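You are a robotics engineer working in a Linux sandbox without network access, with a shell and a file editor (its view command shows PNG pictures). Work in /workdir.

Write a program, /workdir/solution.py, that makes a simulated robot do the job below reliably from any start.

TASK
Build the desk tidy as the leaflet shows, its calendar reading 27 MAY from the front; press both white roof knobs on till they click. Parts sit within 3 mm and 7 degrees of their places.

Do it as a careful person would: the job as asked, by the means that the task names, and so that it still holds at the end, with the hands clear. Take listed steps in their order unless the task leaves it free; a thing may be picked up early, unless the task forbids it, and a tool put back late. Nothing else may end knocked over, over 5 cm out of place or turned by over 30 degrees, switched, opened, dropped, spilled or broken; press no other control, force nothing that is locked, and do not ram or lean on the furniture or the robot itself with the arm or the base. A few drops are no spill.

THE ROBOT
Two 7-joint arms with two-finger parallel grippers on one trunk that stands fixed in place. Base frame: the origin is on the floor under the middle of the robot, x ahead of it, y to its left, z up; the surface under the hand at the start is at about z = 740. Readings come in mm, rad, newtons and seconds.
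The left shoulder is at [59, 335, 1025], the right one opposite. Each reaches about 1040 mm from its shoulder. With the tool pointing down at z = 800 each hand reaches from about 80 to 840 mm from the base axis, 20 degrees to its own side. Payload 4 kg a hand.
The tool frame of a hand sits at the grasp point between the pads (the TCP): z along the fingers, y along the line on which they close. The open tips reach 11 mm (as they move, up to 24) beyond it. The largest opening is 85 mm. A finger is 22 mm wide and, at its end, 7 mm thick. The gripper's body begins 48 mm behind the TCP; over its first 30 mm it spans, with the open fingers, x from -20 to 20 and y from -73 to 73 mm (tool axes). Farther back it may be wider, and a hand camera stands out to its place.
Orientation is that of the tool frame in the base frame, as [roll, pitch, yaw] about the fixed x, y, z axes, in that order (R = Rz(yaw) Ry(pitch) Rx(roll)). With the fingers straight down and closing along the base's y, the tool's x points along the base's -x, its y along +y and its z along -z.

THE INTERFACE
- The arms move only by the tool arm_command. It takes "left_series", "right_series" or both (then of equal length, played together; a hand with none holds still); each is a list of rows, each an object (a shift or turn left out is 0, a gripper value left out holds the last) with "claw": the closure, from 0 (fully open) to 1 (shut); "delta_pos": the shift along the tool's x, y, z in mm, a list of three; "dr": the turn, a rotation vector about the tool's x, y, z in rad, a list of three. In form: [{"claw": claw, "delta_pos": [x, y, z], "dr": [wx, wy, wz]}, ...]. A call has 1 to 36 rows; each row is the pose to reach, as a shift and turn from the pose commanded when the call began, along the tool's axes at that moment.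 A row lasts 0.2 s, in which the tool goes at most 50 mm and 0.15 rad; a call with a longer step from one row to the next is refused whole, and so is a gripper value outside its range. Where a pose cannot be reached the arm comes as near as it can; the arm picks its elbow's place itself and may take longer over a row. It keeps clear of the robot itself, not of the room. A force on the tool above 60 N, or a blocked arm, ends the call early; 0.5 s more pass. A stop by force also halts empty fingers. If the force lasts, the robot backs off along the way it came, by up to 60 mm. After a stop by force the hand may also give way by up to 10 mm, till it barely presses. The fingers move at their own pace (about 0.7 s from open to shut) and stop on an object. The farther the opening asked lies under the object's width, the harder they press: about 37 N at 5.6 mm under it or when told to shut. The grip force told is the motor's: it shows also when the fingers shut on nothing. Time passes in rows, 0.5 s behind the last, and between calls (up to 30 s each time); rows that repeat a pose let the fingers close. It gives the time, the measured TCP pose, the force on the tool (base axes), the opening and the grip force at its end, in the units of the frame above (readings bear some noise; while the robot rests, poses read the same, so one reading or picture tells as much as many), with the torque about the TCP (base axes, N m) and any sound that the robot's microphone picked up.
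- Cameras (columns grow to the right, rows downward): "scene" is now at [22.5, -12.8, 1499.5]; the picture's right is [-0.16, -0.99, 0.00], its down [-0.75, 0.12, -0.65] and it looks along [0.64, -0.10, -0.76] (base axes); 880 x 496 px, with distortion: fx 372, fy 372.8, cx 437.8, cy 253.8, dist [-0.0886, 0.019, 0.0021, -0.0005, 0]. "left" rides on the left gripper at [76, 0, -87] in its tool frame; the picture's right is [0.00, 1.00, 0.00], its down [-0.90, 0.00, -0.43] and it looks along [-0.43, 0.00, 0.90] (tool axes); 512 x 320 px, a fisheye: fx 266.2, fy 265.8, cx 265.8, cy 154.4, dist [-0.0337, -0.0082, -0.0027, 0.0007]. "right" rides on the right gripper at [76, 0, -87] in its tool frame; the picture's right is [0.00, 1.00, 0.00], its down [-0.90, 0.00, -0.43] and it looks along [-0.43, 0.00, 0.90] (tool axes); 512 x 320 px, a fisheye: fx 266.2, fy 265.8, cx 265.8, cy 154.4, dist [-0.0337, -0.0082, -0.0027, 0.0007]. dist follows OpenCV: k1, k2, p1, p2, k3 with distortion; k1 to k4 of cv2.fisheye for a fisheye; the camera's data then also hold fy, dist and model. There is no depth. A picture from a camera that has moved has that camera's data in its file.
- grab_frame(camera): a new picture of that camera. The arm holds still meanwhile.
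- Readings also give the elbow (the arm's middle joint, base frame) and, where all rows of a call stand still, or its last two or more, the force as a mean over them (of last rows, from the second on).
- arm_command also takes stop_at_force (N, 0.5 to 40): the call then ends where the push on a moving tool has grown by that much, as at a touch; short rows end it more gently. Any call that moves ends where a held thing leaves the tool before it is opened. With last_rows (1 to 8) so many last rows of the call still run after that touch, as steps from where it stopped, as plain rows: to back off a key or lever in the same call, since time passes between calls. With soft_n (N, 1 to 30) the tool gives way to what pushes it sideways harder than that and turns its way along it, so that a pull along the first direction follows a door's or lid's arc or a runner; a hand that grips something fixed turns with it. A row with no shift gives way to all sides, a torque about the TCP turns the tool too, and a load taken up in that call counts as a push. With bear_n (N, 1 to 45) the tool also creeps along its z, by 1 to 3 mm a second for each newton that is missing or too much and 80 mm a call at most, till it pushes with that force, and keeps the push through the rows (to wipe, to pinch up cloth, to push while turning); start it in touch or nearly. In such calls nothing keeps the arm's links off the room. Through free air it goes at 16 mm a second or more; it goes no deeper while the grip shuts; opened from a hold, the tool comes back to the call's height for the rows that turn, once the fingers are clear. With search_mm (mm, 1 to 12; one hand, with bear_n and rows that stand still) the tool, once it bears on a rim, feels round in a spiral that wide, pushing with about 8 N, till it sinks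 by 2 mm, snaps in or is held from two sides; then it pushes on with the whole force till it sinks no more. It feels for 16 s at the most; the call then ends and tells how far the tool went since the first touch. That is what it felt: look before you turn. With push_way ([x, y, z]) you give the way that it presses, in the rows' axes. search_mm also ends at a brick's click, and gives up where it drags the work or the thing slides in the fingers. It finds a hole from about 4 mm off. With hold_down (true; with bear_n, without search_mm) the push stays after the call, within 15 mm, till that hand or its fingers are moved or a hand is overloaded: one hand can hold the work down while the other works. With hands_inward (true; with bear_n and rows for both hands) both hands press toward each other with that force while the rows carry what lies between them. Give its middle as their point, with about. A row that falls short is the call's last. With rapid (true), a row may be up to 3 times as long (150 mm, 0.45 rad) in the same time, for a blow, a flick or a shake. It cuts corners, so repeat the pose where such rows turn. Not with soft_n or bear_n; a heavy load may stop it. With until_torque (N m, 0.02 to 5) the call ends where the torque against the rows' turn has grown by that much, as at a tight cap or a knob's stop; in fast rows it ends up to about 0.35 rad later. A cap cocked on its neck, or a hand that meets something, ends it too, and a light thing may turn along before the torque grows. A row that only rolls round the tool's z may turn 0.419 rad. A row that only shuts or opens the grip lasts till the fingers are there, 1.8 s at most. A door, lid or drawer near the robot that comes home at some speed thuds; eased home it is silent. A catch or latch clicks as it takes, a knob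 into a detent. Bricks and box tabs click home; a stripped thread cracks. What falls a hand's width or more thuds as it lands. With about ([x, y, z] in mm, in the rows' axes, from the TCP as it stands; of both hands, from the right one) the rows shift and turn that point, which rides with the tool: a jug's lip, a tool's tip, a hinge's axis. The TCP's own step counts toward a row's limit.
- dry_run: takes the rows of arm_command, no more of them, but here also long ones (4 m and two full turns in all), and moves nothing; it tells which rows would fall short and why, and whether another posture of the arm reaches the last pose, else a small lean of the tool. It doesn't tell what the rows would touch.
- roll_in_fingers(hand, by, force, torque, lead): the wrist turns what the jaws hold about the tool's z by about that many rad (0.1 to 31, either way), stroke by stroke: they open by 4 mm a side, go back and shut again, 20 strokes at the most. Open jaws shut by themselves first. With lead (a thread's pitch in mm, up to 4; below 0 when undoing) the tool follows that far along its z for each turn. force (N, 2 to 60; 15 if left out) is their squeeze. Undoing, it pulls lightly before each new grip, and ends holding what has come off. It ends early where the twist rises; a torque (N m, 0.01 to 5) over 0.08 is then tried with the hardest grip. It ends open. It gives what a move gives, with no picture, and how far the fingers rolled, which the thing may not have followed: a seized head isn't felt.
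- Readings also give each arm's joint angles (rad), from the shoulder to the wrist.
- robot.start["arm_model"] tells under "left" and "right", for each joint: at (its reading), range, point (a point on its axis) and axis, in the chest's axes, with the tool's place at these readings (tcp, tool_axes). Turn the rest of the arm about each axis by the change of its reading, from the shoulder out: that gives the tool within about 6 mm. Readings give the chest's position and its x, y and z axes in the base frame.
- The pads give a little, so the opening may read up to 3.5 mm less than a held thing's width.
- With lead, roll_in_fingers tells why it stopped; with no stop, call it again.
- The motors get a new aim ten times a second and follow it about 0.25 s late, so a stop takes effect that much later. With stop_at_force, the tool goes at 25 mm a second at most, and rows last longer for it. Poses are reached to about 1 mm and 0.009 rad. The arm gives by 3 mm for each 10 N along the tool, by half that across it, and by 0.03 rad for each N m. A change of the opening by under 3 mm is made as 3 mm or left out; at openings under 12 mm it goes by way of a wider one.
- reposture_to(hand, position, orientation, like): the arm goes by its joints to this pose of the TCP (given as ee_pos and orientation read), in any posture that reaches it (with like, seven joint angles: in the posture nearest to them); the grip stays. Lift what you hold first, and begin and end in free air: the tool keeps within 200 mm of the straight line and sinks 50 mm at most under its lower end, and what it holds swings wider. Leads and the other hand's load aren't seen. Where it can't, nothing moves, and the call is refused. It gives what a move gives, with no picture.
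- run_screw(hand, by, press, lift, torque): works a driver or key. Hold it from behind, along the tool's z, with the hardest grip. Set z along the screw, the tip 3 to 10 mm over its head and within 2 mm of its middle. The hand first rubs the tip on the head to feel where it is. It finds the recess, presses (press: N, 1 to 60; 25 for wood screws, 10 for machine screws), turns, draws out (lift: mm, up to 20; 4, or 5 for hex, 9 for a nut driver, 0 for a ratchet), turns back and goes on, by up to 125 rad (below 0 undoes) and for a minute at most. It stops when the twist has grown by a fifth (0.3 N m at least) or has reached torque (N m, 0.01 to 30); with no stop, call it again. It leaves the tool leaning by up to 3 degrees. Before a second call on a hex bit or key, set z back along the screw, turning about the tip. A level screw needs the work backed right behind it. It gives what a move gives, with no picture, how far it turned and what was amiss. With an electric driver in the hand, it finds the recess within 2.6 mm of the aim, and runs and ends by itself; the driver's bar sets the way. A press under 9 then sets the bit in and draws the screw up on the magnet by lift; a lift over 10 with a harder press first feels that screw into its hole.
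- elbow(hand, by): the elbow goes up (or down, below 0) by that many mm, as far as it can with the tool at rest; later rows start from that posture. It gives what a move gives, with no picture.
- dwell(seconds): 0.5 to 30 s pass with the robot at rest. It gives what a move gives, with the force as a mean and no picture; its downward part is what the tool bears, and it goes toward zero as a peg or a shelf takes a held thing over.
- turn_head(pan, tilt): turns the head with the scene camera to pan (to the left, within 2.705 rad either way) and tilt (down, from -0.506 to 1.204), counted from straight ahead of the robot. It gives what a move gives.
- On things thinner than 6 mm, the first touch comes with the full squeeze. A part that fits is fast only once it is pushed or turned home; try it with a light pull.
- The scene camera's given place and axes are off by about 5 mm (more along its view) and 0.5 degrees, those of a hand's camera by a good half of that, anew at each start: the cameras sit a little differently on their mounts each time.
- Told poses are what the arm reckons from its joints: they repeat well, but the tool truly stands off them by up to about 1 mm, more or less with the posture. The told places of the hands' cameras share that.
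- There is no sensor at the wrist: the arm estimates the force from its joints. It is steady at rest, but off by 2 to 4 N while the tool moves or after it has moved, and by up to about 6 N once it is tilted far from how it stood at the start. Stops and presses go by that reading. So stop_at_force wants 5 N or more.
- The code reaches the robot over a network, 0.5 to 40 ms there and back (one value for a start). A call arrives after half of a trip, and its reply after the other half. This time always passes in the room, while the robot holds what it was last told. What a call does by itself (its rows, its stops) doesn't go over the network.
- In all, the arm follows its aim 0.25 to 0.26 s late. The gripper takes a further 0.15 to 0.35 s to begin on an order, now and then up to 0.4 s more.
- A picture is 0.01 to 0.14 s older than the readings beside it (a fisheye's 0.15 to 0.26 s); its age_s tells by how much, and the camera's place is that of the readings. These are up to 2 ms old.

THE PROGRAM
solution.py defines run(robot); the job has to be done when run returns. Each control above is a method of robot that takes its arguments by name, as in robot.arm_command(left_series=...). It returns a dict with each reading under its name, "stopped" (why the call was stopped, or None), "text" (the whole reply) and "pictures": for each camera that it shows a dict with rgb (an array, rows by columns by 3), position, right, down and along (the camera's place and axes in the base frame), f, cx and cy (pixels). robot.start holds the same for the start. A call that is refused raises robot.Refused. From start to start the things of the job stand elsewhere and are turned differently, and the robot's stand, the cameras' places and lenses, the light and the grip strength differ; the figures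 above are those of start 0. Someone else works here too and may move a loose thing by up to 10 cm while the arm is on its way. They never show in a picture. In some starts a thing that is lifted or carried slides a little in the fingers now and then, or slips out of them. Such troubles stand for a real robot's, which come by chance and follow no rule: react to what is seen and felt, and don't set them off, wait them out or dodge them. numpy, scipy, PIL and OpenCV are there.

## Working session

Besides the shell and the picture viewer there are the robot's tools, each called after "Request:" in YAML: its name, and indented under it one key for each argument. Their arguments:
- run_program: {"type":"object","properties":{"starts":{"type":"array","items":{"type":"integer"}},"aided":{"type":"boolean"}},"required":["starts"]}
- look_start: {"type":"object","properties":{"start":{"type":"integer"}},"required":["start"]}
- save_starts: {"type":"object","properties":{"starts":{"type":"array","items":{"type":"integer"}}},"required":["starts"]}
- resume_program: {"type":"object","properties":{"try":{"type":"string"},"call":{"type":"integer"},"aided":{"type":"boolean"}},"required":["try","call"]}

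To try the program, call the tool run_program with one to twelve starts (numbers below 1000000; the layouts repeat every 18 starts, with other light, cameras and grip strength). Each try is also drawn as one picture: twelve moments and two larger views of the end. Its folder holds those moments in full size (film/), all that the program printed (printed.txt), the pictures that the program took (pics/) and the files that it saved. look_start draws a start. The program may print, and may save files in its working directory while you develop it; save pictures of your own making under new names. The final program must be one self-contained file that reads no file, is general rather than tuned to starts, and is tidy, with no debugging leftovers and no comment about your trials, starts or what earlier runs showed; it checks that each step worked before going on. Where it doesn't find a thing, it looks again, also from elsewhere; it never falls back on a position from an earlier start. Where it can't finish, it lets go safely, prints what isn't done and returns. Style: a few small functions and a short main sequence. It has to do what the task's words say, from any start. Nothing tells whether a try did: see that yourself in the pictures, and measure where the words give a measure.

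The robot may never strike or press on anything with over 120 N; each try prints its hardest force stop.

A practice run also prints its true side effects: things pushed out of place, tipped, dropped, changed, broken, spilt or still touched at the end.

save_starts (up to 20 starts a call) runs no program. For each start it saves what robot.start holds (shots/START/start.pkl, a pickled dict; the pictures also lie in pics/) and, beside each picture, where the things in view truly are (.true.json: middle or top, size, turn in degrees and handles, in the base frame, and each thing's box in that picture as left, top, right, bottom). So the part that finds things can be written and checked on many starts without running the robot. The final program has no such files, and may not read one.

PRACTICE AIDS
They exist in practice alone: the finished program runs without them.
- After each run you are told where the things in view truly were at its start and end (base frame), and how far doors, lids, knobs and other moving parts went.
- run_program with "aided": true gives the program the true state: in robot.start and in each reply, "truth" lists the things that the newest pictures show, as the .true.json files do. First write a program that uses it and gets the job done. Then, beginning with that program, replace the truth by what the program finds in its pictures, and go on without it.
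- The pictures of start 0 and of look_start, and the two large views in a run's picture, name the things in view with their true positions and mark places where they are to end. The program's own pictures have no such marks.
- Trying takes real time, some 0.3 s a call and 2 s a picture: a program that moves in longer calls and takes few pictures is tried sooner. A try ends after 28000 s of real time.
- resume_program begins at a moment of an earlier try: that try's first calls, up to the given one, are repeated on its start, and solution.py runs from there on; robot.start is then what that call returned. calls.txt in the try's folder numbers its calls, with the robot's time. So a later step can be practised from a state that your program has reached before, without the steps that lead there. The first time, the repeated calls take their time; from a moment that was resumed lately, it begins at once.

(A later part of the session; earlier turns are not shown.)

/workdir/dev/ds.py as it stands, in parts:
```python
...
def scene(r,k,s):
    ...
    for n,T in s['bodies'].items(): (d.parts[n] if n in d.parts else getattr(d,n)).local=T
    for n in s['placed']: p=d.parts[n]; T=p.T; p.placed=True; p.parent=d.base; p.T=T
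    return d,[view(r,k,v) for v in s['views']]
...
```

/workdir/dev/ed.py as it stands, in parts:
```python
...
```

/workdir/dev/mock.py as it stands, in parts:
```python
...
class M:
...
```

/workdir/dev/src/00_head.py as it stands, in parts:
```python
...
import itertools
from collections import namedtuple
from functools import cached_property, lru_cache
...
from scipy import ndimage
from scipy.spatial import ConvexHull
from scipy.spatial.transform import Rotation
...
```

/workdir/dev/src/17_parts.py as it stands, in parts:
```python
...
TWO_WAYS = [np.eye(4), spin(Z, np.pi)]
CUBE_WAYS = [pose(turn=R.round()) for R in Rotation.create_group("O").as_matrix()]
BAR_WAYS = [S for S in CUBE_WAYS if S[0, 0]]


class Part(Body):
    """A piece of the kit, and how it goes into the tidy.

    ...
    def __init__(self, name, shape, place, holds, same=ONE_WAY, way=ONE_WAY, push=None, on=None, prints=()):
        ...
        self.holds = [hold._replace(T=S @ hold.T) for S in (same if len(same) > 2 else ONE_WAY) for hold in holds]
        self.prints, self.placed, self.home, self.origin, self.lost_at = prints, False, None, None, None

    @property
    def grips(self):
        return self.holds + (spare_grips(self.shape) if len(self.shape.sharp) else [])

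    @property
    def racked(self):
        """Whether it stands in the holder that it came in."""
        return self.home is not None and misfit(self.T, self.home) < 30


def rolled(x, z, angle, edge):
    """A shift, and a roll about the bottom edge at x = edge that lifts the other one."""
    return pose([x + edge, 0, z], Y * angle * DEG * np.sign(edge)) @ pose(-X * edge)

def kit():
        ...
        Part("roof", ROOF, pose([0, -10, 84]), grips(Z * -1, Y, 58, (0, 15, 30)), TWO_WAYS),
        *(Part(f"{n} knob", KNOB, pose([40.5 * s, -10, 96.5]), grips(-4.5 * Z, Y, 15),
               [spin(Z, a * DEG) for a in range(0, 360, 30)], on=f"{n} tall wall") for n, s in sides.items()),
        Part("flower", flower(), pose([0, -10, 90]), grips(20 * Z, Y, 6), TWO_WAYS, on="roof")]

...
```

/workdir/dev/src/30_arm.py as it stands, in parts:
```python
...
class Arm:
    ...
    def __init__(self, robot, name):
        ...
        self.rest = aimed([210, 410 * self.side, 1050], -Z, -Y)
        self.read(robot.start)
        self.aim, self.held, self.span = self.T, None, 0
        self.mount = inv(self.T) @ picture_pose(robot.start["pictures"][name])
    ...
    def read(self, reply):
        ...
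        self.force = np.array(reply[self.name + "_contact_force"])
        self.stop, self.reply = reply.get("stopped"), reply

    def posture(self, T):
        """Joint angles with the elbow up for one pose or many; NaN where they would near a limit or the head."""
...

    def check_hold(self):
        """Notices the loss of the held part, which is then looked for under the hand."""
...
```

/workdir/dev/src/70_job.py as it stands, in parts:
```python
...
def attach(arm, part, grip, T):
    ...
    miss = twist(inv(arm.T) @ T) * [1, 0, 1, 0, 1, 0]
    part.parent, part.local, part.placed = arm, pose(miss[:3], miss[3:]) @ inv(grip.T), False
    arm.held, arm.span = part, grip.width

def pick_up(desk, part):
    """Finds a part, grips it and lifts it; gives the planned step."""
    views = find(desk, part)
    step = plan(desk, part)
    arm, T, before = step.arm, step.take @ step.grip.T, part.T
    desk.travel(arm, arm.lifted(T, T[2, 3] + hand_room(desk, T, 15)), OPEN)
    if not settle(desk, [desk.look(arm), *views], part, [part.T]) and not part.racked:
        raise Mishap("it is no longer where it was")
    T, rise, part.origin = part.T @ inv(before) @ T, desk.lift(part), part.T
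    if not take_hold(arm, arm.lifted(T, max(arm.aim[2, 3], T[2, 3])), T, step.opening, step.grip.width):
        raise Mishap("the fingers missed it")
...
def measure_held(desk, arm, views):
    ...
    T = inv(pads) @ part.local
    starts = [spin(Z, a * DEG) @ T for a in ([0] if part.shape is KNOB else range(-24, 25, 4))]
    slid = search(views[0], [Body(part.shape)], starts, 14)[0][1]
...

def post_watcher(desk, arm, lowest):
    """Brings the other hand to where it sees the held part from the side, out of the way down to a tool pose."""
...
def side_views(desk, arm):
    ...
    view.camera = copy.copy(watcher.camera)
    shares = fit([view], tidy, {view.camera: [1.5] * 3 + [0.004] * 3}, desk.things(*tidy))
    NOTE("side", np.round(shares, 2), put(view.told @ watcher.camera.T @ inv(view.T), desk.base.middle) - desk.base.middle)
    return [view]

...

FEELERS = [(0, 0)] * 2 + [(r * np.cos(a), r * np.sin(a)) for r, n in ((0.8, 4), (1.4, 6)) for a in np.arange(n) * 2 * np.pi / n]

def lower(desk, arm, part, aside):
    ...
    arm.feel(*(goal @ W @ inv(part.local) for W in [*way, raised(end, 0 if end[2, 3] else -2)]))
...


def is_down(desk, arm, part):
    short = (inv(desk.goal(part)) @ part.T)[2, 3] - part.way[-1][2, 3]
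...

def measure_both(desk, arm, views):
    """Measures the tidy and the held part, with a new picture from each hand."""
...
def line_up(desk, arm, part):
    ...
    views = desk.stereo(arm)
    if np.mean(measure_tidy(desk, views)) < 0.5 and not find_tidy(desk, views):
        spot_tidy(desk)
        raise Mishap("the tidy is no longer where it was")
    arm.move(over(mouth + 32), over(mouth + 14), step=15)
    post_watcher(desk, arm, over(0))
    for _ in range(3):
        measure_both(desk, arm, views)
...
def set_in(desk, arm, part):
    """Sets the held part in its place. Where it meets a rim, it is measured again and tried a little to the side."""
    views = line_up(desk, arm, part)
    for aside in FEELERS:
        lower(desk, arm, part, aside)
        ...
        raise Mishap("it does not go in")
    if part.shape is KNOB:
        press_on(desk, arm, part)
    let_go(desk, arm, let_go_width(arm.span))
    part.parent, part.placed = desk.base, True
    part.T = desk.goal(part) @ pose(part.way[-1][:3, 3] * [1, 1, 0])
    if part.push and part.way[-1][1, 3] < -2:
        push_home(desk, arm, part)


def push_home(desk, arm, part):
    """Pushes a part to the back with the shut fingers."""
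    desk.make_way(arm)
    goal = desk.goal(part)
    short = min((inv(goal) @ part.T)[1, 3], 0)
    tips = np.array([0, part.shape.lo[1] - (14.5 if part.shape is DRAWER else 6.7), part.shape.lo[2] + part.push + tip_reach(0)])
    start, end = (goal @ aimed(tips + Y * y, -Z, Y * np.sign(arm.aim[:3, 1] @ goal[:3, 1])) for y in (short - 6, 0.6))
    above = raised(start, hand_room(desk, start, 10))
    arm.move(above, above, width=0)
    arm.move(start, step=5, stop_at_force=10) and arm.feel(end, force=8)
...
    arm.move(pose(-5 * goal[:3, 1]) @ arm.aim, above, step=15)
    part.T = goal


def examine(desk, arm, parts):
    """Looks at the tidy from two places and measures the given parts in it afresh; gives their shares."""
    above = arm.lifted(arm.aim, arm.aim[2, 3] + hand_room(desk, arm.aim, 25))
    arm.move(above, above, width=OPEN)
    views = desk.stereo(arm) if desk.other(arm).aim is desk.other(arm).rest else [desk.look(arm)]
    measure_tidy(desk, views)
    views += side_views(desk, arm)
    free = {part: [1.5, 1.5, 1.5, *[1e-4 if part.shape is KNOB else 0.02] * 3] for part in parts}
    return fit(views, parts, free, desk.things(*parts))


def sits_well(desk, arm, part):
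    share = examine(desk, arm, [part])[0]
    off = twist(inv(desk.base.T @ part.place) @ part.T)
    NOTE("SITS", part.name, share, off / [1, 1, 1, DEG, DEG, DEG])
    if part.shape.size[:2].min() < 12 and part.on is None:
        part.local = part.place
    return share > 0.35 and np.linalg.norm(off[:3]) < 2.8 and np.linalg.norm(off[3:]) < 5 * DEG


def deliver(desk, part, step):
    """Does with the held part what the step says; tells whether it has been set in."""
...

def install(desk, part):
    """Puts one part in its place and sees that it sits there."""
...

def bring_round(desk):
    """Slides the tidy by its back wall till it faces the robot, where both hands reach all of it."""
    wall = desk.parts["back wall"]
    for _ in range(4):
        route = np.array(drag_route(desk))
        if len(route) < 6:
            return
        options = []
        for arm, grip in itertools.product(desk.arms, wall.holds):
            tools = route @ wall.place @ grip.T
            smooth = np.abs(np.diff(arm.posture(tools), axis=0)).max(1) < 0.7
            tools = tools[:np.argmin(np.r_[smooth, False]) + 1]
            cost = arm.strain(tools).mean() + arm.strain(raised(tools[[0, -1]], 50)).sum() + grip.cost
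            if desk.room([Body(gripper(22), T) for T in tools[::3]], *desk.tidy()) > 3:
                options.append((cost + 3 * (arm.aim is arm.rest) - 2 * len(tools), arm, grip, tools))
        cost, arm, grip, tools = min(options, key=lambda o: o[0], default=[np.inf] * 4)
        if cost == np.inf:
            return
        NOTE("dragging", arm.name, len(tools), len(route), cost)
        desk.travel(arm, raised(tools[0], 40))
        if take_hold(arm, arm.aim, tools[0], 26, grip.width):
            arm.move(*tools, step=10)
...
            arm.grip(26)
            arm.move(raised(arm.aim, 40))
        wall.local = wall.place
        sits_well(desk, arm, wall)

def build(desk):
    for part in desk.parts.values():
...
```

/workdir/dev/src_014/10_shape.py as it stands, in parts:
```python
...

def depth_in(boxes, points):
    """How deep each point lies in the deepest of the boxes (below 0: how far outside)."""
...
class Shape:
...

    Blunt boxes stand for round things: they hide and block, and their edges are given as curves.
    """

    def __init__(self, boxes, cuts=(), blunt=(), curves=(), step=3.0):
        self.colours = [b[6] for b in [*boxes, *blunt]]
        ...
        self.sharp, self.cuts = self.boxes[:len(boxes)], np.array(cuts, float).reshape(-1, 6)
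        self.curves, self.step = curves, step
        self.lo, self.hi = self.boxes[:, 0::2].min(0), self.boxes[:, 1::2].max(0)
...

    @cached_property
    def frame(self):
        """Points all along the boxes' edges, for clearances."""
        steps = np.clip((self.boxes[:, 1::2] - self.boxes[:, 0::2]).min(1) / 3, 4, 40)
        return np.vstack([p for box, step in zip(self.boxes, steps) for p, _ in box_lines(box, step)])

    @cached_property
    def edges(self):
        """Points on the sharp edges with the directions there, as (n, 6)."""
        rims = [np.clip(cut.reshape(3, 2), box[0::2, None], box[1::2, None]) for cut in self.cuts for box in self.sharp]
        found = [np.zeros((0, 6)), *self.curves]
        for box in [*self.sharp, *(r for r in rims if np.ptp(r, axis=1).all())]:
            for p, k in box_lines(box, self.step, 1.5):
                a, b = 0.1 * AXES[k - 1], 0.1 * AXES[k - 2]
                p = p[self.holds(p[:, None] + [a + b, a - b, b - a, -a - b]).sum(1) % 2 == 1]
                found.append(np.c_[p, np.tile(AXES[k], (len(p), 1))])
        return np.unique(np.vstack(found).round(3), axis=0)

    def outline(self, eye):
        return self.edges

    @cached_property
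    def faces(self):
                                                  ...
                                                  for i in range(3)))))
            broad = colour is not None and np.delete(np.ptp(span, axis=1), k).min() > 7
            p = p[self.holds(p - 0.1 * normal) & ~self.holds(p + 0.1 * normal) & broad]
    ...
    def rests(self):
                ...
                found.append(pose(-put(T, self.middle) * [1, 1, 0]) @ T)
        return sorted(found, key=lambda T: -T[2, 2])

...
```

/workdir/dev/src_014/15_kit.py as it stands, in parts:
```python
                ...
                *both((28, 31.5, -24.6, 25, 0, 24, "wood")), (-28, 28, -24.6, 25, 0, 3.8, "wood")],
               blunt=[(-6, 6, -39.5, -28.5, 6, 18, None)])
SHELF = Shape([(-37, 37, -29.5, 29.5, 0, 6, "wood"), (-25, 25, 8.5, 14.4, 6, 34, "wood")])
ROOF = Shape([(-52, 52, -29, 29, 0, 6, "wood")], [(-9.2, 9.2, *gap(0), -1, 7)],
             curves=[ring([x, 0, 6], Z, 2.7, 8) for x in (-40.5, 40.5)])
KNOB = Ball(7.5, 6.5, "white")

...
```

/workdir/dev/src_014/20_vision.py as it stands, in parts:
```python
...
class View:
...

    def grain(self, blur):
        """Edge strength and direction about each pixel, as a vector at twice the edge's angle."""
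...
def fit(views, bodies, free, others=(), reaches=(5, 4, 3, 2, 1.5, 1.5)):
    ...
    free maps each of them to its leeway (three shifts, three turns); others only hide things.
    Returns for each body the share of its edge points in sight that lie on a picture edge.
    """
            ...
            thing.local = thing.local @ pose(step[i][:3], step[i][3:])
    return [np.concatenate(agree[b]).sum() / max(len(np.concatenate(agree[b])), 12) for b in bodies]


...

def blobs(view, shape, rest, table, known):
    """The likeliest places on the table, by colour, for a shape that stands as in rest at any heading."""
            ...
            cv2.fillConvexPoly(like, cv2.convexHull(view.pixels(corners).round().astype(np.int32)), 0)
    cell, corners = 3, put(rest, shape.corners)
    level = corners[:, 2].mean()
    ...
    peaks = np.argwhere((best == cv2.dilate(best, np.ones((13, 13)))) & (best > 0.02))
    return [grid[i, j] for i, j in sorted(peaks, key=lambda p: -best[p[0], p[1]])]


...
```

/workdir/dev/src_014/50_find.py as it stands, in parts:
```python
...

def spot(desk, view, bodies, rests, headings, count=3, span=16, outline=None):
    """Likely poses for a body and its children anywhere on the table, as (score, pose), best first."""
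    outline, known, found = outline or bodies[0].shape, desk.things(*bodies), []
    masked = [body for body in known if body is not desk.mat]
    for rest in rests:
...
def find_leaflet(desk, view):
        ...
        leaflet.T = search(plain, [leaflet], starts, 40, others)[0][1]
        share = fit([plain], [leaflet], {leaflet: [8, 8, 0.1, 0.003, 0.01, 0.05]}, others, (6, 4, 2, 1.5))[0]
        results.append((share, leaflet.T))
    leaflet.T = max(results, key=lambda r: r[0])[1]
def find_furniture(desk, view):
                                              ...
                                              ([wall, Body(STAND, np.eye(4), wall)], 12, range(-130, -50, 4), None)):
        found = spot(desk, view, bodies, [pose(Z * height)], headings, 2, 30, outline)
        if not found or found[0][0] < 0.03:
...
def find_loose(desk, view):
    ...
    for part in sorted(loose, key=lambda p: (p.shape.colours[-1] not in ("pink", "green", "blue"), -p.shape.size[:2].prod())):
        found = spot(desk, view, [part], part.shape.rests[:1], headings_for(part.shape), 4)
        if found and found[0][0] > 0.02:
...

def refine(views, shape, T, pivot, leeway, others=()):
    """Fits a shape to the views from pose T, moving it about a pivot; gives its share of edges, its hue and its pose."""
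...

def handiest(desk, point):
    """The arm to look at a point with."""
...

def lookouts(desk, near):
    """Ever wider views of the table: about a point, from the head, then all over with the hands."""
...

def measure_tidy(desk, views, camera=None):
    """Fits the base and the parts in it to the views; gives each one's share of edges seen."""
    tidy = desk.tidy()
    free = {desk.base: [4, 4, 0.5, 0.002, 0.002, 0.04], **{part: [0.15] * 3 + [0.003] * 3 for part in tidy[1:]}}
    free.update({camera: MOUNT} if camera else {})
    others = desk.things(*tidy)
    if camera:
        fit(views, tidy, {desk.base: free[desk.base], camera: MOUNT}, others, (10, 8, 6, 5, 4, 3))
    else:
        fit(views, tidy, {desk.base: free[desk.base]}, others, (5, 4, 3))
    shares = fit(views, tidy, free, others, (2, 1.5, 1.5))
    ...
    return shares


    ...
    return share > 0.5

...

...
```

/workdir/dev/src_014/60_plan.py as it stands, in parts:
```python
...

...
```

```bash
cd /workdir/dev; python3 /tmp/h2.py 1 12 2 3 5 7 9; cat > /tmp/h3.py <<'E'
import pickle,numpy as np,cv2
S=pickle.load(open('/tmp/h2.pkl','rb')); np.set_printoptions(precision=2,suppress=True)
for c,x in S.items():
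    s=f'{c:7s}{len(x):6d} '
    for lo,hi in((-9,-1.3),(-1.3,-.8),(-.8,-.35),(-.35,.05),(.05,9)):
        y=x[(x[:,2]>lo)&(x[:,2]<=hi)&(x[:,3]<245)]
        if len(y)>25: m=np.median(y[:,:2],0); q=np.median(abs(y[:,:2]-m),0)*1.48; s+='|%2d%% %5.2f %5.2f ~%.2f %.2f L%.1f'%(100*len(y)/len(x),*m,*q,y[:,5].mean())
        else: s+='|'+' '*31
    y=x[x[:,3]>=245]
    if len(y)>25: s+='|clip %d%% %.2f %.2f L%.1f'%(100*len(y)/len(x),*np.median(y[:,:2],0),y[:,5].mean())
    print(s)
E
python3 /tmp/h3.py
```

```text
wood    15581 |12%  0.20 -0.38 ~0.09 0.11 L0.6|20%  0.18 -0.34 ~0.09 0.13 L0.7|24%  0.14 -0.28 ~0.07 0.10 L0.8|18%  0.12 -0.26 ~0.02 0.05 L0.9|13%  0.11 -0.25 ~0.02 0.04 L1.0|clip 11% 0.04 -0.19 L0.8
table   12332 | 0% -0.07 -0.02 ~0.04 0.07 L0.0| 2% -0.11  0.05 ~0.03 0.05 L0.7| 9% -0.15  0.10 ~0.02 0.02 L1.0|37% -0.15  0.11 ~0.01 0.01 L1.0|28% -0.14  0.10 ~0.02 0.01 L1.0|clip 21% -0.11 0.04 L0.7
dark    12411 |11% -0.01  0.02 ~0.11 0.11 L0.4|19% -0.01  0.03 ~0.02 0.02 L0.8|47% -0.02  0.04 ~0.01 0.01 L0.9|21% -0.02  0.04 ~0.01 0.01 L0.8| 0%  0.10 -0.24 ~0.04 0.08 L0.0
paper    4025 | 1%  0.08 -0.17 ~0.06 0.11 L0.0| 4%  0.08 -0.12 ~0.13 0.09 L0.0|15%  0.10 -0.10 ~0.08 0.09 L0.3|41%  0.03 -0.05 ~0.04 0.03 L0.7|34%  0.01 -0.05 ~0.01 0.01 L1.0|clip 1% 0.00 -0.04 L1.0
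purple   4920 |37%  0.30  0.37 ~0.06 0.16 L0.5|49%  0.28  0.41 ~0.05 0.10 L0.6|11%  0.26  0.39 ~0.06 0.12 L0.6| 1%  0.04  0.17 ~0.14 0.07 L0.2|                               
teal     2897 |65% -0.54 -0.09 ~0.37 0.09 L0.5|30% -0.57 -0.04 ~0.32 0.06 L0.6| 3% -0.18 -0.14 ~0.45 0.08 L0.3|                               |                               
pink     3361 |26%  0.51 -0.00 ~0.10 0.17 L0.3|33%  0.46  0.13 ~0.10 0.08 L0.7|32%  0.43  0.16 ~0.06 0.06 L0.8| 3%  0.44  0.15 ~0.07 0.05 L0.7| 2%  0.43  0.14 ~0.06 0.02 L0.8|clip 1% 0.34 0.13 L0.6
yellow   1554 |64%  0.23 -0.79 ~0.08 0.28 L0.6|32%  0.19 -0.95 ~0.04 0.21 L0.7| 2%  0.18 -0.81 ~0.03 0.43 L0.5|                               |                               
green     816 |33% -0.40 -0.48 ~0.11 0.15 L0.6|18% -0.31 -0.43 ~0.09 0.16 L0.6|16% -0.34 -0.42 ~0.08 0.13 L0.9|23% -0.34 -0.42 ~0.05 0.08 L0.9| 3% -0.32 -0.41 ~0.02 0.02 L0.9|clip 5% -0.25 -0.32 L1.0
blue      502 |44% -0.40  0.40 ~0.14 0.07 L0.8|28% -0.37  0.37 ~0.10 0.05 L0.8|19% -0.38  0.38 ~0.05 0.03 L0.9| 5% -0.32  0.31 ~0.05 0.06 L0.9|                               
white    1006 | 6%  0.03 -0.05 ~0.06 0.07 L0.0|19%  0.00 -0.03 ~0.07 0.05 L0.0|19%  0.02 -0.05 ~0.05 0.06 L0.3|17%  0.01 -0.02 ~0.02 0.04 L0.6|24%  0.00 -0.03 ~0.01 0.02 L0.8|clip 12% -0.02 0.01 L0.7
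cream    1050 |10%  0.11 -0.08 ~0.09 0.10 L0.4|21%  0.07 -0.17 ~0.07 0.11 L0.8|23%  0.05 -0.14 ~0.05 0.06 L0.8|12%  0.06 -0.15 ~0.02 0.05 L0.8|16%  0.05 -0.15 ~0.02 0.03 L0.9|clip 15% -0.02 -0.07 L0.7
```

```bash
cd /workdir/dev; cat > /tmp/e1.py <<'E'
import sys; sys.path.insert(0,'/workdir/dev')
from ed import *
f='10_shape.py'
sub(f,'''def depth_in(''','''CUBE_WAYS = [pose(turn=R.round()) for R in Rotation.create_group("O").as_matrix()]
SIGHTS = Rotation.from_euler("ZY", np.c_[np.arange(160) * 2.4, np.arccos(np.linspace(-1, 1, 160))]).apply(Z)


def depth_in(''')
sub(f,'''their edges are given as curves.
''','''their edges are given as curves.
    Faces narrower than rim show the plywood and not the box's colour.
''')
sub(f,'curves=(), step=3.0):','curves=(), step=3.0, rim=7.0):')
sub(f,'self.curves, self.step = curves, step','self.curves, self.step, self.rim = curves, step, rim')
sub(f,'k).min() > 7','k).min() > self.rim')
sub(f,'''    @cached_property
    def rests(self):''','''    @cached_property
    def aspects(self):
        """For each of the SIGHTS: points spread over the faces that show, their colours, and the faces' area."""
        (faces, colours), body = self.faces, Body(self, np.eye(4))
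        shown = np.array([np.maximum(faces[:, 3:] @ sight, 0) * ~body.hides(faces[:, :3], 1000 * sight)
                          for sight in SIGHTS]).cumsum(1)
        picks = np.array([np.searchsorted(s, np.arange(1, 65) * 0.618034 % 1 * s[-1]) for s in shown])
        return faces[picks, :3], np.unique(colours, return_inverse=True)[1][picks], shown[:, -1] / shown[:, -1].mean()

    @cached_property
    def flips(self):
        """The turns that lay the shape's bulk nearly on itself, so that only its details tell them apart."""
        spans = self.boxes.reshape(-1, 3, 2)
        volumes = np.ptp(spans, axis=2).prod(1)
        bulk = spans[volumes > 0.35 * volumes.max()]
        lo, hi = bulk.min((0, 2)), bulk.max((0, 2))
        return [pose((lo + hi) / 2) @ S @ pose(-(lo + hi) / 2) for S in CUBE_WAYS[1:]
                if len(spans) > 1 or len(self.cuts) if np.abs(np.abs(S[:3, :3]) @ (hi - lo) - (hi - lo)).max() < 10]

    @cached_property
    def rests(self):''')
sub(f,'''CUBE_WAYS = [pose(turn=R.round()) for R in Rotation.create_group("O").as_matrix()]''',
 '''CUBE_WAYS = sorted((pose(turn=R.round()) for R in Rotation.create_group("O").as_matrix()), key=lambda S: -np.trace(S))''')
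sub('17_parts.py','''CUBE_WAYS = [pose(turn=R.round()) for R in Rotation.create_group("O").as_matrix()]
''','')
f='15_kit.py'
sub(f,'blunt=[(-6, 6, -39.5, -28.5, 6, 18, None)])','blunt=[(-6, 6, -39.5, -28.5, 6, 18, None)], rim=0)')
sub(f,'Ball(7.5, 6.5, "white")','Ball(8.35, 7.3, "white")')
sub(f,'curves=[ring([x, 0, 6], Z, 2.7, 8) for x in (-40.5, 40.5)])','curves=[ring([x, 0, z], Z, 2.7, 8) for x in (-40.5, 40.5) for z in (0, 6)])')

f='20_vision.py'
sub(f,'''    def grain(self, blur):''','''    def cover(self, bodies, rim=0.0, colours=None):
        """The pixels that the bodies cover, or only their boxes of some colours."""
        mask = np.zeros(self.rgb.shape[:2], np.float32)
        for body in bodies:
            for box, colour in zip(body.shape.boxes + np.tile([-rim, rim], 3), body.shape.colours):
                q = put(inv(self.T) @ body.T, np.vstack([p for p, _ in box_lines(box, 50)]))
                q = q[q[:, 2] > 0.2 * np.linalg.norm(q, axis=1)]
                if len(q) and (colours is None or colour in colours):
                    cv2.fillConvexPoly(mask, cv2.convexHull(self.lens(q).round().astype(np.int32)), 1)
        return mask

    def unexplained(self, colour, known):
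        """For each pixel, how well it shows the colour where none of the known bodies accounts for that."""
        alike = [c for c in COLOURS if np.hypot(*np.subtract(COLOURS[c], COLOURS[colour])[:2]) < 0.33]
        alike = {*alike, "paper"} - {"table", "dark"}
        return np.minimum(2 * self.likeness(colour), 1) * (1 - self.cover(known, 1.5 if self.fisheye else 5, alike))

    def grain(self, blur):''')
sub(f,'''    Returns for each body the share of its edge points in sight that lie on a picture edge.''','''    Returns for each body which of its edge points in sight lie on a picture edge.''')
sub(f,'''    return [np.concatenate(agree[b]).sum() / max(len(np.concatenate(agree[b])), 12) for b in bodies]
''','''    return [np.concatenate(agree[body]) for body in bodies]


def share(agreements):
    """The share of edge points that lie on a picture edge; a handful of points counts for little."""
    points = np.concatenate(agreements)
    return points.sum() / max(len(points), 12)
''')
between(f,'def blobs(','    cell, corners = 3','''def blobs(view, like, shape, rest, table):
    """Places on the table, as (score, place), where a map of the picture shows a patch like a shape at any heading."""
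''')
sub(f,'''    return [grid[i, j] for i, j in sorted(peaks, key=lambda p: -best[p[0], p[1]])]
''','''    return sorted(((best[i, j], grid[i, j]) for i, j in peaks), key=lambda peak: -peak[0])


def silhouette_match(views, maps, shape, poses):
    """How much the shape at each pose covers of each view's maps, one for each of its colours."""
    scores, (points, colours, areas) = 0, shape.aspects
    for view, layers in zip(views, maps):
        M = inv(view.T) @ poses
        eyes = -np.einsum("nji,nj->ni", M[:, :3, :3], M[:, :3, 3]) - shape.middle
        k = (eyes @ SIGHTS.T).argmax(1)
        uv = view.lens(points[k] @ np.swapaxes(M[:, :3, :3], 1, 2) + M[:, None, :3, 3])
        u, v = np.moveaxis(np.clip(uv + 0.5, 0, np.array(layers.shape[:0:-1]) - 1).astype(int), -1, 0)
        scores = scores + layers[colours[k], v, u].mean(1) * areas[k] * 250 ** 2 / (eyes ** 2).sum(1)
    return scores / len(views)


def jostled(poses, about, shift, angle, random):
    """The poses, each shifted and turned at random about one of its own points."""
    moves = np.tile(np.eye(4), (len(poses), 1, 1))
    sizes = random.uniform(0.2, 1, (len(poses), 1))
    moves[:, :3, :3] = Rotation.from_rotvec(random.normal(0, angle, (len(poses), 3)) * sizes).as_matrix()
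    moves[:, :3, 3] = random.normal(0, shift, (len(poses), 3)) * sizes
    return poses @ pose(about) @ moves @ pose(-about)


def locate(views, shape, near, known):
    """Poses of any tilt near a place in which a shape's outline fills the unexplained patches of its colours."""
    random, evidence = np.random.default_rng(0), []
    for view in views:
        open_view = 1 - view.cover([*view.hands, *(body for body in known if body.shape.colours[0] != "dark")])
        evidence.append([np.pad((view.unexplained(c, known) - open_view * np.maximum(1 - 2 * view.likeness(c), 0))[1:-1, 1:-1], 1)
                         for c in np.unique(shape.faces[1])])

    def scores(poses, blur):
        maps = [np.array([cv2.GaussianBlur(layer, (0, 0), blur) for layer in layers]) for layers in evidence]
        sunk = TABLE_TOP - 1 - (poses[:, 2, :3] @ shape.box_corners.T).min(1) - poses[:, 2, 3]
        return silhouette_match(views, maps, shape, poses) - 0.03 * np.maximum(sunk, 0)

    poses = jostled(np.tile(pose(near + 25 * Z - shape.middle), (6000, 1, 1)), shape.middle, 45, 9, random)
    poses = poses[np.argsort(-scores(poses, 4))]
    for count, size in (200, 1), (60, 0.5), (12, 0.25), (100, 0.3), (40, 0.1):
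        if count == 100:
            poses = np.array([T @ S for T in poses for S in [np.eye(4), *shape.flips]])
        poses = poses[:count]
        for _ in range(6):
            tries = np.r_[poses, jostled(np.tile(poses, (11, 1, 1)), shape.middle, 14 * size, 0.5 * size, random)]
            values = scores(tries, 1 + 3 * size).reshape(12, -1)
            poses = tries.reshape(12, -1, 4, 4)[values.argmax(0), np.arange(len(poses))][np.argsort(-values.max(0))]
    NOTE("locate", values.max())
    distinct = [T for i, T in enumerate(poses) if all(misfit(T, U) > 12 for U in poses[:i])]
    return distinct[:4] if values.max() > 0.12 else []
''')

f='50_find.py'
between(f,'    masked = [body','    return sorted(found','''    covered = np.maximum(view.cover([body for body in known if body is not desk.mat], 4),
                         view.cover(known, 15, ["paper"]))
    like = np.max([view.likeness(c) for c in set(outline.colours) - {None}], axis=0) * (1 - covered)
    rest = pose(-put(rest, outline.middle) * [1, 1, 0]) @ rest
    for _, place in blobs(view, like, outline, raised(rest, TABLE_TOP + 3), desk.table)[:count]:
        starts = [pose([*place[:2], desk.floor(place)], Z * a * DEG) @ rest for a in headings]
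        found += search(view, bodies, starts, span, known)[:1]
''')
sub(f,'def spot(desk, view, bodies, rests,','def spot(desk, view, bodies, rest,')
sub(f,'[pose(Z * height)], headings','pose(Z * height), headings')
sub(f,'[part], part.shape.rests[:1], headings_for','[part], part.shape.rests[0], headings_for')
sub(f,'''        share = fit([plain], [leaflet], {leaflet: [8, 8, 0.1, 0.003, 0.01, 0.05]}, others, (6, 4, 2, 1.5))[0]
        results.append((share, leaflet.T))''','''        edges = fit([plain], [leaflet], {leaflet: [8, 8, 0.1, 0.003, 0.01, 0.05]}, others, (6, 4, 2, 1.5))
        results.append((share(edges), leaflet.T))''')
between(f,'def refine(','def handiest','''Fitted = namedtuple("Fitted", "edges least hue T")


def refine(views, shape, T, pivot, leeway, others=()):
    """Fits a shape to the views from pose T, moving it about a pivot; gives its mean and least share of edges."""
    pivot = Body(None, pivot)
    model = Body(shape, inv(pivot.T) @ T, pivot)
    leeway = leeway[:3] + [1e-4] * 3 if shape is KNOB else leeway
    fit(views, [model], {pivot: leeway}, others, (6, 5, 4, 3, 2, 2, 1.5, 1.5))
    shares = [share(fit([view], [model], {pivot: STILL}, others, (1.5,))) for view in views]
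    return Fitted(np.mean(shares), min(shares), hue_share(views, model, others), model.T)


def bedded(desk, shape, T):
    """The pose nearest to T in which a shape lies flat on the table or the mat."""
    rest, middle = max(shape.rests, key=lambda R: R[2, :3] @ T[2, :3]), put(T, shape.middle)
    M = T @ inv(rest)
    flat = spin(Z, np.arctan2(M[1, 0] - M[0, 1], M[0, 0] + M[1, 1])) @ rest
    return pose([*(middle - put(flat, shape.middle))[:2], desk.floor(middle)]) @ flat


def settle(desk, views, part, guesses):
    """Fits a part to the views from each guess, lying flat if it may; keeps the best pose if it is a good one."""
    def fits(T):
        flat, found = bedded(desk, shape, T), []
        for U, leeway, bonus in [(T, [5, 5, 5, 0.04, 0.04, 0.1], 0), (flat, [5, 5, 0.1, 0.001, 0.001, 0.1], 0.08)]:
            if misfit(U, T) < 20:
                result = refine(views, shape, U, pose(put(U, shape.middle)), leeway, desk.things(part))
                sound = put(result.T, shape.box_corners)[:, 2].min() > TABLE_TOP - 2.5
                found.append((sound * (result.edges + bonus) * (result.hue + 0.6), result))
        return found

    shape, by_merit = part.shape, lambda pair: pair[0]
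    best = max((pair for T in guesses for pair in fits(T)), key=by_merit)
    if best[1].edges > 0.35 and not part.is_racked(best[1].T):
        best = max([best, *(pair for S in shape.flips for pair in fits(best[1].T @ S))], key=by_merit)
    merit, (edges, least, hue, T) = best
    NOTE("settle", part.name, edges, least, hue, put(T, shape.middle), T[2, :3])
    if not merit or edges < 0.5 or least < 0.25 or edges + min(2 * hue, 0.5) < 0.95:
        return False
    part.parent, part.local = None, T
    return True


def read_prints(desk, views, part):
    """Turns a bar's or a cube's pose to the one that its printed faces show, if they are clear; tells if they are."""
    ways = CUBE_WAYS if np.ptp(part.shape.size) == 0 else BAR_WAYS
    scores = [legibility(views, Body(part.shape, part.T @ S), part.prints, desk.things(part)) for S in ways]
    second, best = np.sort(scores)[-2:]
    NOTE("prints", part.name, best, second, np.argmax(scores))
    if best < max(second + 0.25, 0.3):
        return False
    part.T = part.T @ ways[np.argmax(scores)]
    return True


def recognise(desk, views, part):
    """Measures a part that is in the views near where it is believed to be."""
    wobble = [0] if part.shape is KNOB else range(-6, 7, 3) if part.racked else range(-18, 19, 6)
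    starts = [turned(part.T, a * DEG, part.shape.middle) for a in wobble]
    return settle(desk, views, part, [search(view, [part], starts, 24, desk.things(part))[0][1] for view in views[:2]])


''')
between(f,'def lookouts(','def measure_tidy','''def looks_at(desk, arm, body, distance, variety=1.0):
    """Takes the hand to one viewpoint of a body after another, passing over those that it cannot get to."""
    for T in itertools.islice(desk.viewpoints(arm, body, distance, variety), 7):
        try:
            desk.travel(arm, T, OPEN)
            yield T
        except Mishap as why:
            NOTE("viewpoint", why)


def views_of(desk, point, distance, count):
    """Pictures of a point from well different sides."""
    arm = handiest(desk, point)
    for _ in itertools.islice(looks_at(desk, arm, Body(KNOB, pose(point)), distance, 1.5), count):
        yield desk.look(arm)


def lookouts(desk, near):
    """Ever wider views of the table: about a point, from the head, then all over with the hands."""
    if near is not None:
        yield from views_of(desk, np.r_[near[:2], TABLE_TOP + 30], 290, 2)
    yield overview(desk)
    for y, x in itertools.product((-450, -230, 0, 230, 450), (-280, -70, 140)):
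        yield from views_of(desk, put(desk.table.T, [x, y, 30]), 300, 1)


def sightings(desk, part, views):
    """Places where something like a missing part shows: the plain ones as they are seen, the faint ones last."""
    shape, faint, tried = part.shape, [], []
    for view in itertools.chain(views, lookouts(desk, part.lost_at), [None]):
        peaks = sorted(faint, key=lambda peak: -peak[0])[:12]
        if view:
            like = np.max([view.unexplained(c, desk.things(part)) for c in set(shape.faces[1])], axis=0)
            peaks = blobs(view, like, shape, raised(shape.rests[0], TABLE_TOP + 3), desk.table)[:3]
            NOTE("blobs", [(round(s, 2), *p[:2].round()) for s, p in peaks])
            faint, peaks = faint + peaks, [peak for peak in peaks if peak[0] > 0.3]
        for _, place in peaks:
            if sum(np.linalg.norm(place - other) < 30 for other in tried) < 1 + (view is None):
                tried.append(place)
                yield place


def rummage(desk, part, views):
    """Looks for a part that is not where it was, and measures it however it lies; gives the views of it."""
    part.parent, part.local = None, None
    for place in sightings(desk, part, views):
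        views = []
        for view in views_of(desk, place + 15 * Z, 170 + min(part.shape.size.max(), 140) / 1.5, 4):
            views.append(view)
            guesses = locate(views, part.shape, place, desk.things(part))
            if not guesses:
                break
            if len(views) > 2 and settle(desk, views, part, guesses):
                return views
    raise Trouble(f"the {part.name} is not to be found")


def find(desk, part):
    """Measures where and how a part lies, looking further afield if need be; gives the views of it."""
    views, seen = [], False
    if part.local is not None:
        arm, part.lost_at = handiest(desk, part.middle), part.middle
        for _ in itertools.islice(looks_at(desk, arm, part, 160 + part.shape.size.max() / 2), 2):
            views = desk.stereo(arm) + views
            seen = recognise(desk, views, part)
            if seen or hue_share(views, part, desk.things(part)) < 0.1:
                break
    views = views if seen else rummage(desk, part, views[:1])
    more = views_of(desk, part.middle, 170, 4)
    while part.prints and not read_prints(desk, views, part):
        views = [next(more, None), *views]
        if not views[0]:
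            raise Mishap("its faces cannot be read")
    return views


''')
between(f,'def measure_tidy','def find_tidy','''def measure_tidy(desk, views, camera=None):
    """Fits the base and the parts in it to the views; gives the share of their edges that agree."""
    tidy = desk.tidy()
    for part in tidy[1:]:
        part.local = part.seat
    free = {desk.base: [4, 4, 0.5, 0.002, 0.002, 0.04], **({camera: MOUNT} if camera else {})}
    others = desk.things(*tidy)
    fit(views, tidy, free, others, (10, 8, 6, 5, 4, 3) if camera else (5, 4, 3))
    edges = fit(views, tidy, {**free, **{part: [0.15] * 3 + [0.003] * 3 for part in tidy[1:]}}, others, (2, 1.5, 1.5))
    NOTE("tidy", share(edges), np.round([share([e]) for e in edges], 1), desk.base.T[:3, 3], heading(desk.base.T) / DEG)
    return share(edges)


''')
sub(f,'np.mean(measure_tidy(desk, views, camera))','measure_tidy(desk, views, camera)')
sub(f,'''    share, desk.base.T, views[0].camera.local = max(results, key=lambda r: r[0])
    return share > 0.5''','''    edges, desk.base.T, views[0].camera.local = max(results, key=lambda r: r[0])
    return edges > 0.5''')
between('17_parts.py','        self.prints, self.placed','\n    @property\n    def grips','''        self.prints, self.home, self.seat, self.lost_at, self.failures = prints, None, None, None, Counter()
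''')
between('17_parts.py','''    @property
    def racked''','\n\ndef rolled','''    @property
    def placed(self):
        return self.seat is not None

    @property
    def racked(self):
        return self.is_racked(self.T)

    def is_racked(self, T):
        """Whether it would stand, at this pose, in the holder that it came in."""
        return self.home is not None and misfit(T, self.home) < 30
''')
sub('00_head.py','import namedtuple','import Counter, namedtuple')
E
python3 /tmp/e1.py; ./build.sh; python3 -c "
import sol
from sol import *
for p in kit(): print(p.name,len(p.shape.flips),len(p.shape.rests),end='; ')"
```

```text
back wall 3 2; left tall wall 7 2; right tall wall 7 2; left end wall 7 2; right end wall 7 2; left front panel 3 2; right front panel 3 2; left divider 7 2; right divider 7 2; drawer 7 5; shelf 3 5; green bar 0 4; blue bar 0 4; white bar 0 4; pink cube 0 6; cream cube 0 6; roof 3 2; left knob 0 1; right knob 0 1; flower 7 2; 
```

```bash
cd /workdir/dev; cat > /tmp/e2.py <<'E'
import sys; sys.path.insert(0,'/workdir/dev')
from ed import *
f='10_shape.py'
between(f,'''    def flips(self):''','''    @cached_property
    def rests''','''    def flips(self):
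        """The turns that lay the shape's bulk nearly on itself: those that its details tell apart, and the rest."""
        spans, found = self.boxes.reshape(-1, 3, 2), ([], [])
        volumes = np.ptp(spans, axis=2).prod(1)
        bulk = spans[volumes > 0.35 * volumes.max()]
        size, centre = np.ptp(bulk, axis=(0, 2)), (bulk.min((0, 2)) + bulk.max((0, 2))) / 2
        for S in CUBE_WAYS[1:] if len(self.sharp) else ():
            if np.abs(np.abs(S[:3, :3]) @ size - size).max() < 10:
                S = pose(centre) @ S @ pose(-centre)
                gaps = KDTree(self.edges[:, :3]).query(put(S, self.edges[:, :3]))[0]
                found[int(gaps.max() < 1.5 and len(set(self.colours)) == 1)].append(S)
        return found

''')
sub('00_head.py','import ConvexHull','import ConvexHull, KDTree')
sub('20_vision.py','*shape.flips]','*shape.flips[0]]')
sub('50_find.py','for S in shape.flips for','for S in shape.flips[0] for')
sub('50_find.py','''    part.parent, part.local = None, T
    return True


def read_prints''','''    twins = [T, *(T @ S for S in shape.flips[1] if not part.prints)]
    part.parent, part.local = None, max(twins, key=lambda U: U[2, 2] > -0.1)
    return True


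def read_prints''')
sub('17_parts.py','self.lost_at, self.failures = prints, None, None, None, Counter()','self.lost_at, self.tried = prints, None, None, None, Counter()')
sub('17_parts.py','''pose([40.5 * s, -10, 96.5]), grips(-4.5 * Z, Y, 15),''','''pose([40.5 * s, -10, 97.3]), grips(-5.8 * Z, Y, 16.7),''')
sub('17_parts.py','on=f"{n} tall wall")','on="roof")')

f='30_arm.py'
sub(f,'''        self.read(robot.start)
''','''        self.clicks = 0
        self.read(robot.start)
''')
sub(f,'''        self.stop, self.reply = reply.get("stopped"), reply
''','''        self.stop, self.reply = reply.get("stopped"), reply
        self.clicks += "click" in str(reply.get("heard"))
''')
sub(f,'''    def check_hold(self):''','''    def bear(self, force, **options):
        """Presses straight down with a force."""
        rows = {self.name + "_series": [{"delta_pos": [0, 0, 0]}] * 10}
        self.read(self.robot.arm_command(**rows, bear_n=force, push_way=(-self.aim[2, :3]).tolist(), **options))
        self.aim = self.T
        NOTE("bear", options, self.force, self.reply.get("heard"), self.stop, self.reply["text"].split("\\n")[-4:])
        self.check_hold()

    def check_hold(self):''')

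f='60_plan.py'
sub(f,'''        costs[self.is_start] += np.c_[list(fees)]
''','''        costs[self.is_start] += np.c_[list(fees)] + [2 * part.tried[option] + part.tried[arm] / 2
                                                     for option, (arm, _) in enumerate(self.options)]
''')
sub(f,'''        grip = self.options[option][1]
        T, width''','''        arm, grip = self.options[option]
        T, width''')
sub(f,'''and self.desk.room(hands, self.part, enough=2) > 0.2)

    def can_leave''','''and self.desk.room(hands, self.part, enough=2) > 0.2
                and not self.desk.crowds(arm, T))

    def can_leave''')
sub(f,'''and self.desk.room(hands, self.part, enough=2) > 0.2)

    def holds_up''','''and self.desk.room(hands, self.part, enough=2) > 0.2 and not self.desk.crowds(arm, T))

    def holds_up''')
sub(f,'''        arm, grip = self.options[option]
        NOTE("plan"''','''        arm, grip = self.options[option]
        self.part.tried.update([option, arm])
        NOTE("plan"''')
sub(f,'raise Trouble(f"there is no way to grip the {part.name}")','raise Mishap("there is no way to grip it")')

f='70_job.py'
sub(f,'part.parent, part.local, part.placed = arm, pose(miss[:3], miss[3:]) @ inv(grip.T), False','part.parent, part.local = arm, pose(miss[:3], miss[3:]) @ inv(grip.T)')
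sub(f,'''def pick_up(desk, part):
    """Finds a part, grips it and lifts it; gives the planned step."""
    views = find(desk, part)
''','''def pick_up(desk, part, views):
    """Looks once more at a part that was found in the views, grips it and lifts it; gives the planned step."""
''')
sub(f,'T, rise, part.origin = part.T @ inv(before) @ T, desk.lift(part), part.T','T, rise = pose(part.middle - put(before, part.shape.middle)) @ T if misfit(part.T, before) > 20 else part.T @ inv(before) @ T, desk.lift(part)')
between(f,'''    if not settle(desk, [desk.look(arm), *views]''','''    if not take_hold(arm, arm.lifted''','''    seen = settle(desk, [desk.look(arm), *views], part, [part.T])
    if misfit(part.T, before) > 12 or not (seen or part.racked):
        raise Mishap("it is not as it was")
    T, rise = part.T @ inv(before) @ T, desk.lift(part)
''')
between(f,'''    starts = [spin(Z, a * DEG) @ T''','''def post_watcher''','''    if part.shape is KNOB:
        slid, leeway = [pose(Y * by) @ T for by in (3, -3)], [0.15, 2, 0.3, 0, 0, 0]
    else:
        starts = [spin(Z, a * DEG) @ T for a in range(-24, 25, 4)]
        slid, leeway = [search(views[0], [Body(part.shape)], starts, 14)[0][1]], [2, 2, 0.3, 0.004, 0.004, 0.04]
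    results = [refine(views, part.shape, U, np.eye(4), leeway) for U in (T, *slid)]
    best = max(results, key=lambda result: result.edges + 0.05 * (result is results[0]))
    NOTE("held", np.round([r.edges for r in results], 2), best.hue, twist(best.T @ inv(T)) / [1, 1, 1, DEG, DEG, DEG])
    part.local = pads @ best.T


''')
between(f,'''    shares = fit([view], tidy, {view.camera''','''    return [view]''','''    fit([view], tidy, {view.camera: [1.5] * 3 + [0.004] * 3}, desk.things(*tidy))
''')
between(f,'''def is_down(''','''def measure_both''','''def height_over(desk, part):
    """How far a part is above the end of its way."""
    return (inv(desk.goal(part)) @ part.T)[2, 3] - part.way[-1][2, 3]


def is_down(desk, arm, part):
    return height_over(desk, part) < (4.5 if part.shape is KNOB else 1.6 if arm.stop else 2.2)


''')
sub(f,'''    NOTE("lower", tuple(aside), (inv(goal) @ part.T)[2, 3] - end[2, 3], arm.force, arm.stop)
''','''    NOTE("lower", tuple(aside), height_over(desk, part), arm.force, arm.stop)
    if part.shape is KNOB:
        arm.bear(PRESS, **({} if height_over(desk, part) < 6 else {"search_mm": 4}))
        NOTE("pressed", (inv(goal) @ part.T)[:3, 3], (inv(goal) @ arm.T)[:3, 3])
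''')
sub(f,'FEELERS = ','PRESS = 32\nFEELERS = ')
sub(f,'if np.mean(measure_tidy(desk, views)) < 0.5 and','if measure_tidy(desk, views) < 0.5 and')
sub(f,'''    post_watcher(desk, arm, over(0))
''','''    if part.shape is not KNOB:
        post_watcher(desk, arm, over(0))
''')
sub(f,'''    views = line_up(desk, arm, part)
''','''    views, clicks = line_up(desk, arm, part), arm.clicks
''')
between(f,'''    if part.shape is KNOB:
        press_on''','''def deliver''','''    let_go(desk, arm, let_go_width(arm.span))
    part.T = desk.goal(part) @ pose(part.way[-1][:3, 3] * [1, 1, 0])
    if part.shape is KNOB and arm.clicks == clicks:
        press_home(desk, part)
    elif part.push and part.way[-1][1, 3] < -2:
        push_home(desk, part)


def poke_from(desk, frame, at):
    """Brings a hand, shut and upright, over a point in a frame; gives the arm and the pose with the tips there."""
    options = [(arm, frame @ aimed(at + Z * tip_reach(0), -Z, way * Y)) for arm in desk.arms for way in (1, -1)]
    costs = [arm.strain(T) + arm.strain(raised(T, 90)) + arm.detour(T) + 3 * (arm.aim is arm.rest) for arm, T in options]
    if min(costs) == np.inf:
        raise Mishap("it is out of reach")
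    arm, T = options[np.argmin(costs)]
    desk.travel(arm, raised(T, hand_room(desk, T, 10)), 0)
    return arm, T


def push_home(desk, part):
    """Pushes a part to the back with the shut fingers."""
    goal = desk.goal(part)
    short = min(put(inv(goal) @ part.T, part.shape.corners)[:, 1].min() - part.shape.lo[1], 0) - 6
    tips = [0, part.shape.lo[1] - (14.5 if part.shape is DRAWER else 6.7) + short, part.shape.lo[2] + part.push]
    arm, start = poke_from(desk, goal, tips)
    above, end = arm.aim, pose((0.6 - short) * goal[:3, 1]) @ start
    arm.move(start, step=5, stop_at_force=10) and arm.feel(end, force=8)
    NOTE("push", (inv(end) @ arm.T)[:3, 3], arm.stop)
    part.T = pose(goal[:3, 1] * min((arm.T - end)[:3, 3] @ goal[:3, 1] + 1, 0)) @ goal
    arm.move(pose(-5 * goal[:3, 1]) @ arm.aim, above, step=15)


def press_home(desk, part):
    """Presses a knob down its peg with the shut fingers."""
    arm, T = poke_from(desk, desk.goal(part), KNOB.radius * Z)
    above = arm.aim
    arm.feel(raised(T, -2))
    arm.bear(PRESS + 8)
    NOTE("poked", (inv(T) @ arm.T)[:3, 3])
    arm.move(above, step=15)


def offset(desk, part):
    """How a part is shifted and turned from its place."""
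    place = desk.base.T @ part.place
    part.T = min((part.T @ S for S in part.same), key=lambda T: apart(T, place)[1])
    return twist(inv(place) @ part.T) * ([1, 1, 1.5, 0, 0, 0] if part.shape is KNOB else 1)


def sits_well(desk, part):
    """Whether a part, as last measured, is in its place; if so it counts as set from now on."""
    off = offset(desk, part)
    if np.linalg.norm(off[:3]) > 2.6 or np.linalg.norm(off[3:]) > 5 * DEG:
        return False
    off *= [1, 1, 0, 0, 0, 1] if part.on or part.shape.size[:2].min() > 12 else 0
    part.parent, part.seat = desk.base, part.place @ pose(off[:3], off[3:])
    part.local = part.seat
    return True


def stands_out(desk, part):
    """Whether a part only wants pushing to the back."""
    x, y, z, *turn = offset(desk, part)
    return part.push and -45 < y < 0 and np.all(np.abs([x, z, *turn]) < [4, 2.5, 0.08, 0.08, 0.3])


def examine(desk, part):
    """Measures the tidy, and in it a part that was just let go; tells whether that was seen sitting well."""
    arm = min(desk.arms, key=lambda arm: np.linalg.norm((arm.T[:3, 3] - part.middle)[:2]))
    above = arm.lifted(arm.aim, arm.aim[2, 3] + hand_room(desk, arm.aim, 25))
    arm.move(above, above, width=OPEN)
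    views = desk.stereo(arm) if desk.other(arm).aim is desk.other(arm).rest else [desk.look(arm)]
    before = desk.base.T
    measure_tidy(desk, views)
    views += side_views(desk, arm)
    part.T = desk.base.T @ inv(before) @ part.T
    leeway = [1.5, 1.5, 1.5, *[1e-4 if part.shape is KNOB else 0.02] * 3]
    edges = share(fit(views, [part], {part: leeway}, desk.things(part)))
    if part.prints:
        read_prints(desk, views, part)
    NOTE("SITS", part.name, edges, offset(desk, part) / [1, 1, 1, DEG, DEG, DEG])
    return edges > 0.45 and sits_well(desk, part)


''')
between(f,'''def install(''','''def bring_round''','''def attempt(desk, part):
    """Has one go at a part from wherever it is; tells whether it then sits in its place."""
    for arm in desk.arms:
        if arm.held:
            put_away(desk, arm)
    views = find(desk, part)
    if sits_well(desk, part):
        return True
    if stands_out(desk, part):
        push_home(desk, part)
    elif not deliver(desk, part, pick_up(desk, part, views)):
        return False
    return examine(desk, part)


def persist(desk, name, action, goes):
    """Repeats an action till it tells of success."""
    for _ in range(goes):
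        try:
            if action():
                return True
        except Mishap as why:
            NOTE("MISHAP", why)
            print(f"{name}: {why}")
    return False


def install(desk, part):
    if not persist(desk, part.name, lambda: attempt(desk, part), 12):
        raise Trouble(f"the {part.name} would not go in its place")


''')
between(f,'''def bring_round''','''def build''','''def bring_round(desk):
    """Slides the tidy by its back wall toward where it faces the robot; tells whether that is all there is to do."""
    wall, route, options = desk.parts["back wall"], np.array(drag_route(desk)), []
    for arm, grip in itertools.product(desk.arms, wall.holds) if len(route) > 5 else ():
        tools = route @ wall.place @ grip.T
        smooth = np.abs(np.diff(arm.posture(tools), axis=0)).max(1) < 0.7
        tools = tools[:np.argmin(np.r_[smooth, False]) + 1]
        cost = arm.strain(tools).mean() + arm.strain(raised(tools[[0, -1]], 50)).sum() + grip.cost
        if cost < np.inf and desk.room([Body(gripper(22), T) for T in tools[::3]], *desk.tidy()) > 3:
            options.append((cost + 3 * (arm.aim is arm.rest) - 2 * len(tools), arm, grip, tools))
    if not options:
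        return True
    cost, arm, grip, tools = min(options, key=lambda o: o[0])
    NOTE("dragging", arm.name, len(tools), len(route), cost)
    desk.travel(arm, raised(tools[0], 40))
    if take_hold(arm, arm.aim, tools[0], 26, grip.width):
        arm.move(*tools, step=10)
        desk.base.T = route[np.argmin([misfit(T, arm.T) for T in tools])]
        arm.grip(26)
        arm.move(raised(arm.aim, 40))
    above = raised(arm.aim, hand_room(desk, arm.aim, 25))
    arm.move(above, above, width=OPEN)
    check_tidy(desk, desk.stereo(arm))


''')
sub(f,'''                bring_round(desk)
''','''                persist(desk, "base", lambda: bring_round(desk), 5)
''')
between(f,'''    if measure_tidy(desk, views) < 0.5 and''','''    arm.move(over(mouth + 32), over''','''    check_tidy(desk, views)
''')
sub('50_find.py','''def spot_tidy(desk):''','''def check_tidy(desk, views):
    """Measures the tidy in the views, or else finds out where it has gone."""
    before = desk.base.T
    if measure_tidy(desk, views) < 0.5 and not find_tidy(desk, views):
        desk.base.T = before
        spot_tidy(desk)
        raise Mishap("the tidy is no longer where it was")


def spot_tidy(desk):''')
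f='tail.py'
sub(f,'p.placed, p.home, p.origin) for','p.seat, p.home, None) for')
sub(f,'p.placed, p.home, p.origin, p.parent = placed, home, origin, desk.base if placed else None','''placed = p.place if placed is True else None if placed is False else placed
        p.seat, p.home, p.parent = placed, home, None if placed is None else desk.base''')
sub('ds.py','p.placed=True; p.parent=d.base; p.T=T','p.parent=d.base; p.T=T; p.seat=p.local')
E
python3 /tmp/e2.py; ./build.sh; python3 -c "
import sol
from sol import *
for p in kit(): print(p.name,[len(x) for x in p.shape.flips],end='; ')"; grep -n "origin\|\.placed *=" src/*.py | cut -c1-120
```

```text
back wall [2, 1]; left tall wall [7, 0]; right tall wall [7, 0]; left end wall [7, 0]; right end wall [7, 0]; left front panel [3, 0]; right front panel [3, 0]; left divider [6, 1]; right divider [6, 1]; drawer [7, 0]; shelf [3, 0]; green bar [0, 7]; blue bar [0, 7]; white bar [0, 7]; pink cube [0, 23]; cream cube [0, 23]; roof [0, 3]; left knob [0, 0]; right knob [0, 0]; flower [6, 1]; src/10_shape.py:117:        """The poses in which the shape lies firmly on the plane z = 0 with its middle over the orig
src/10_shape.py:131:    """A ball round the origin, whose outline depends on where it is seen from."""
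```

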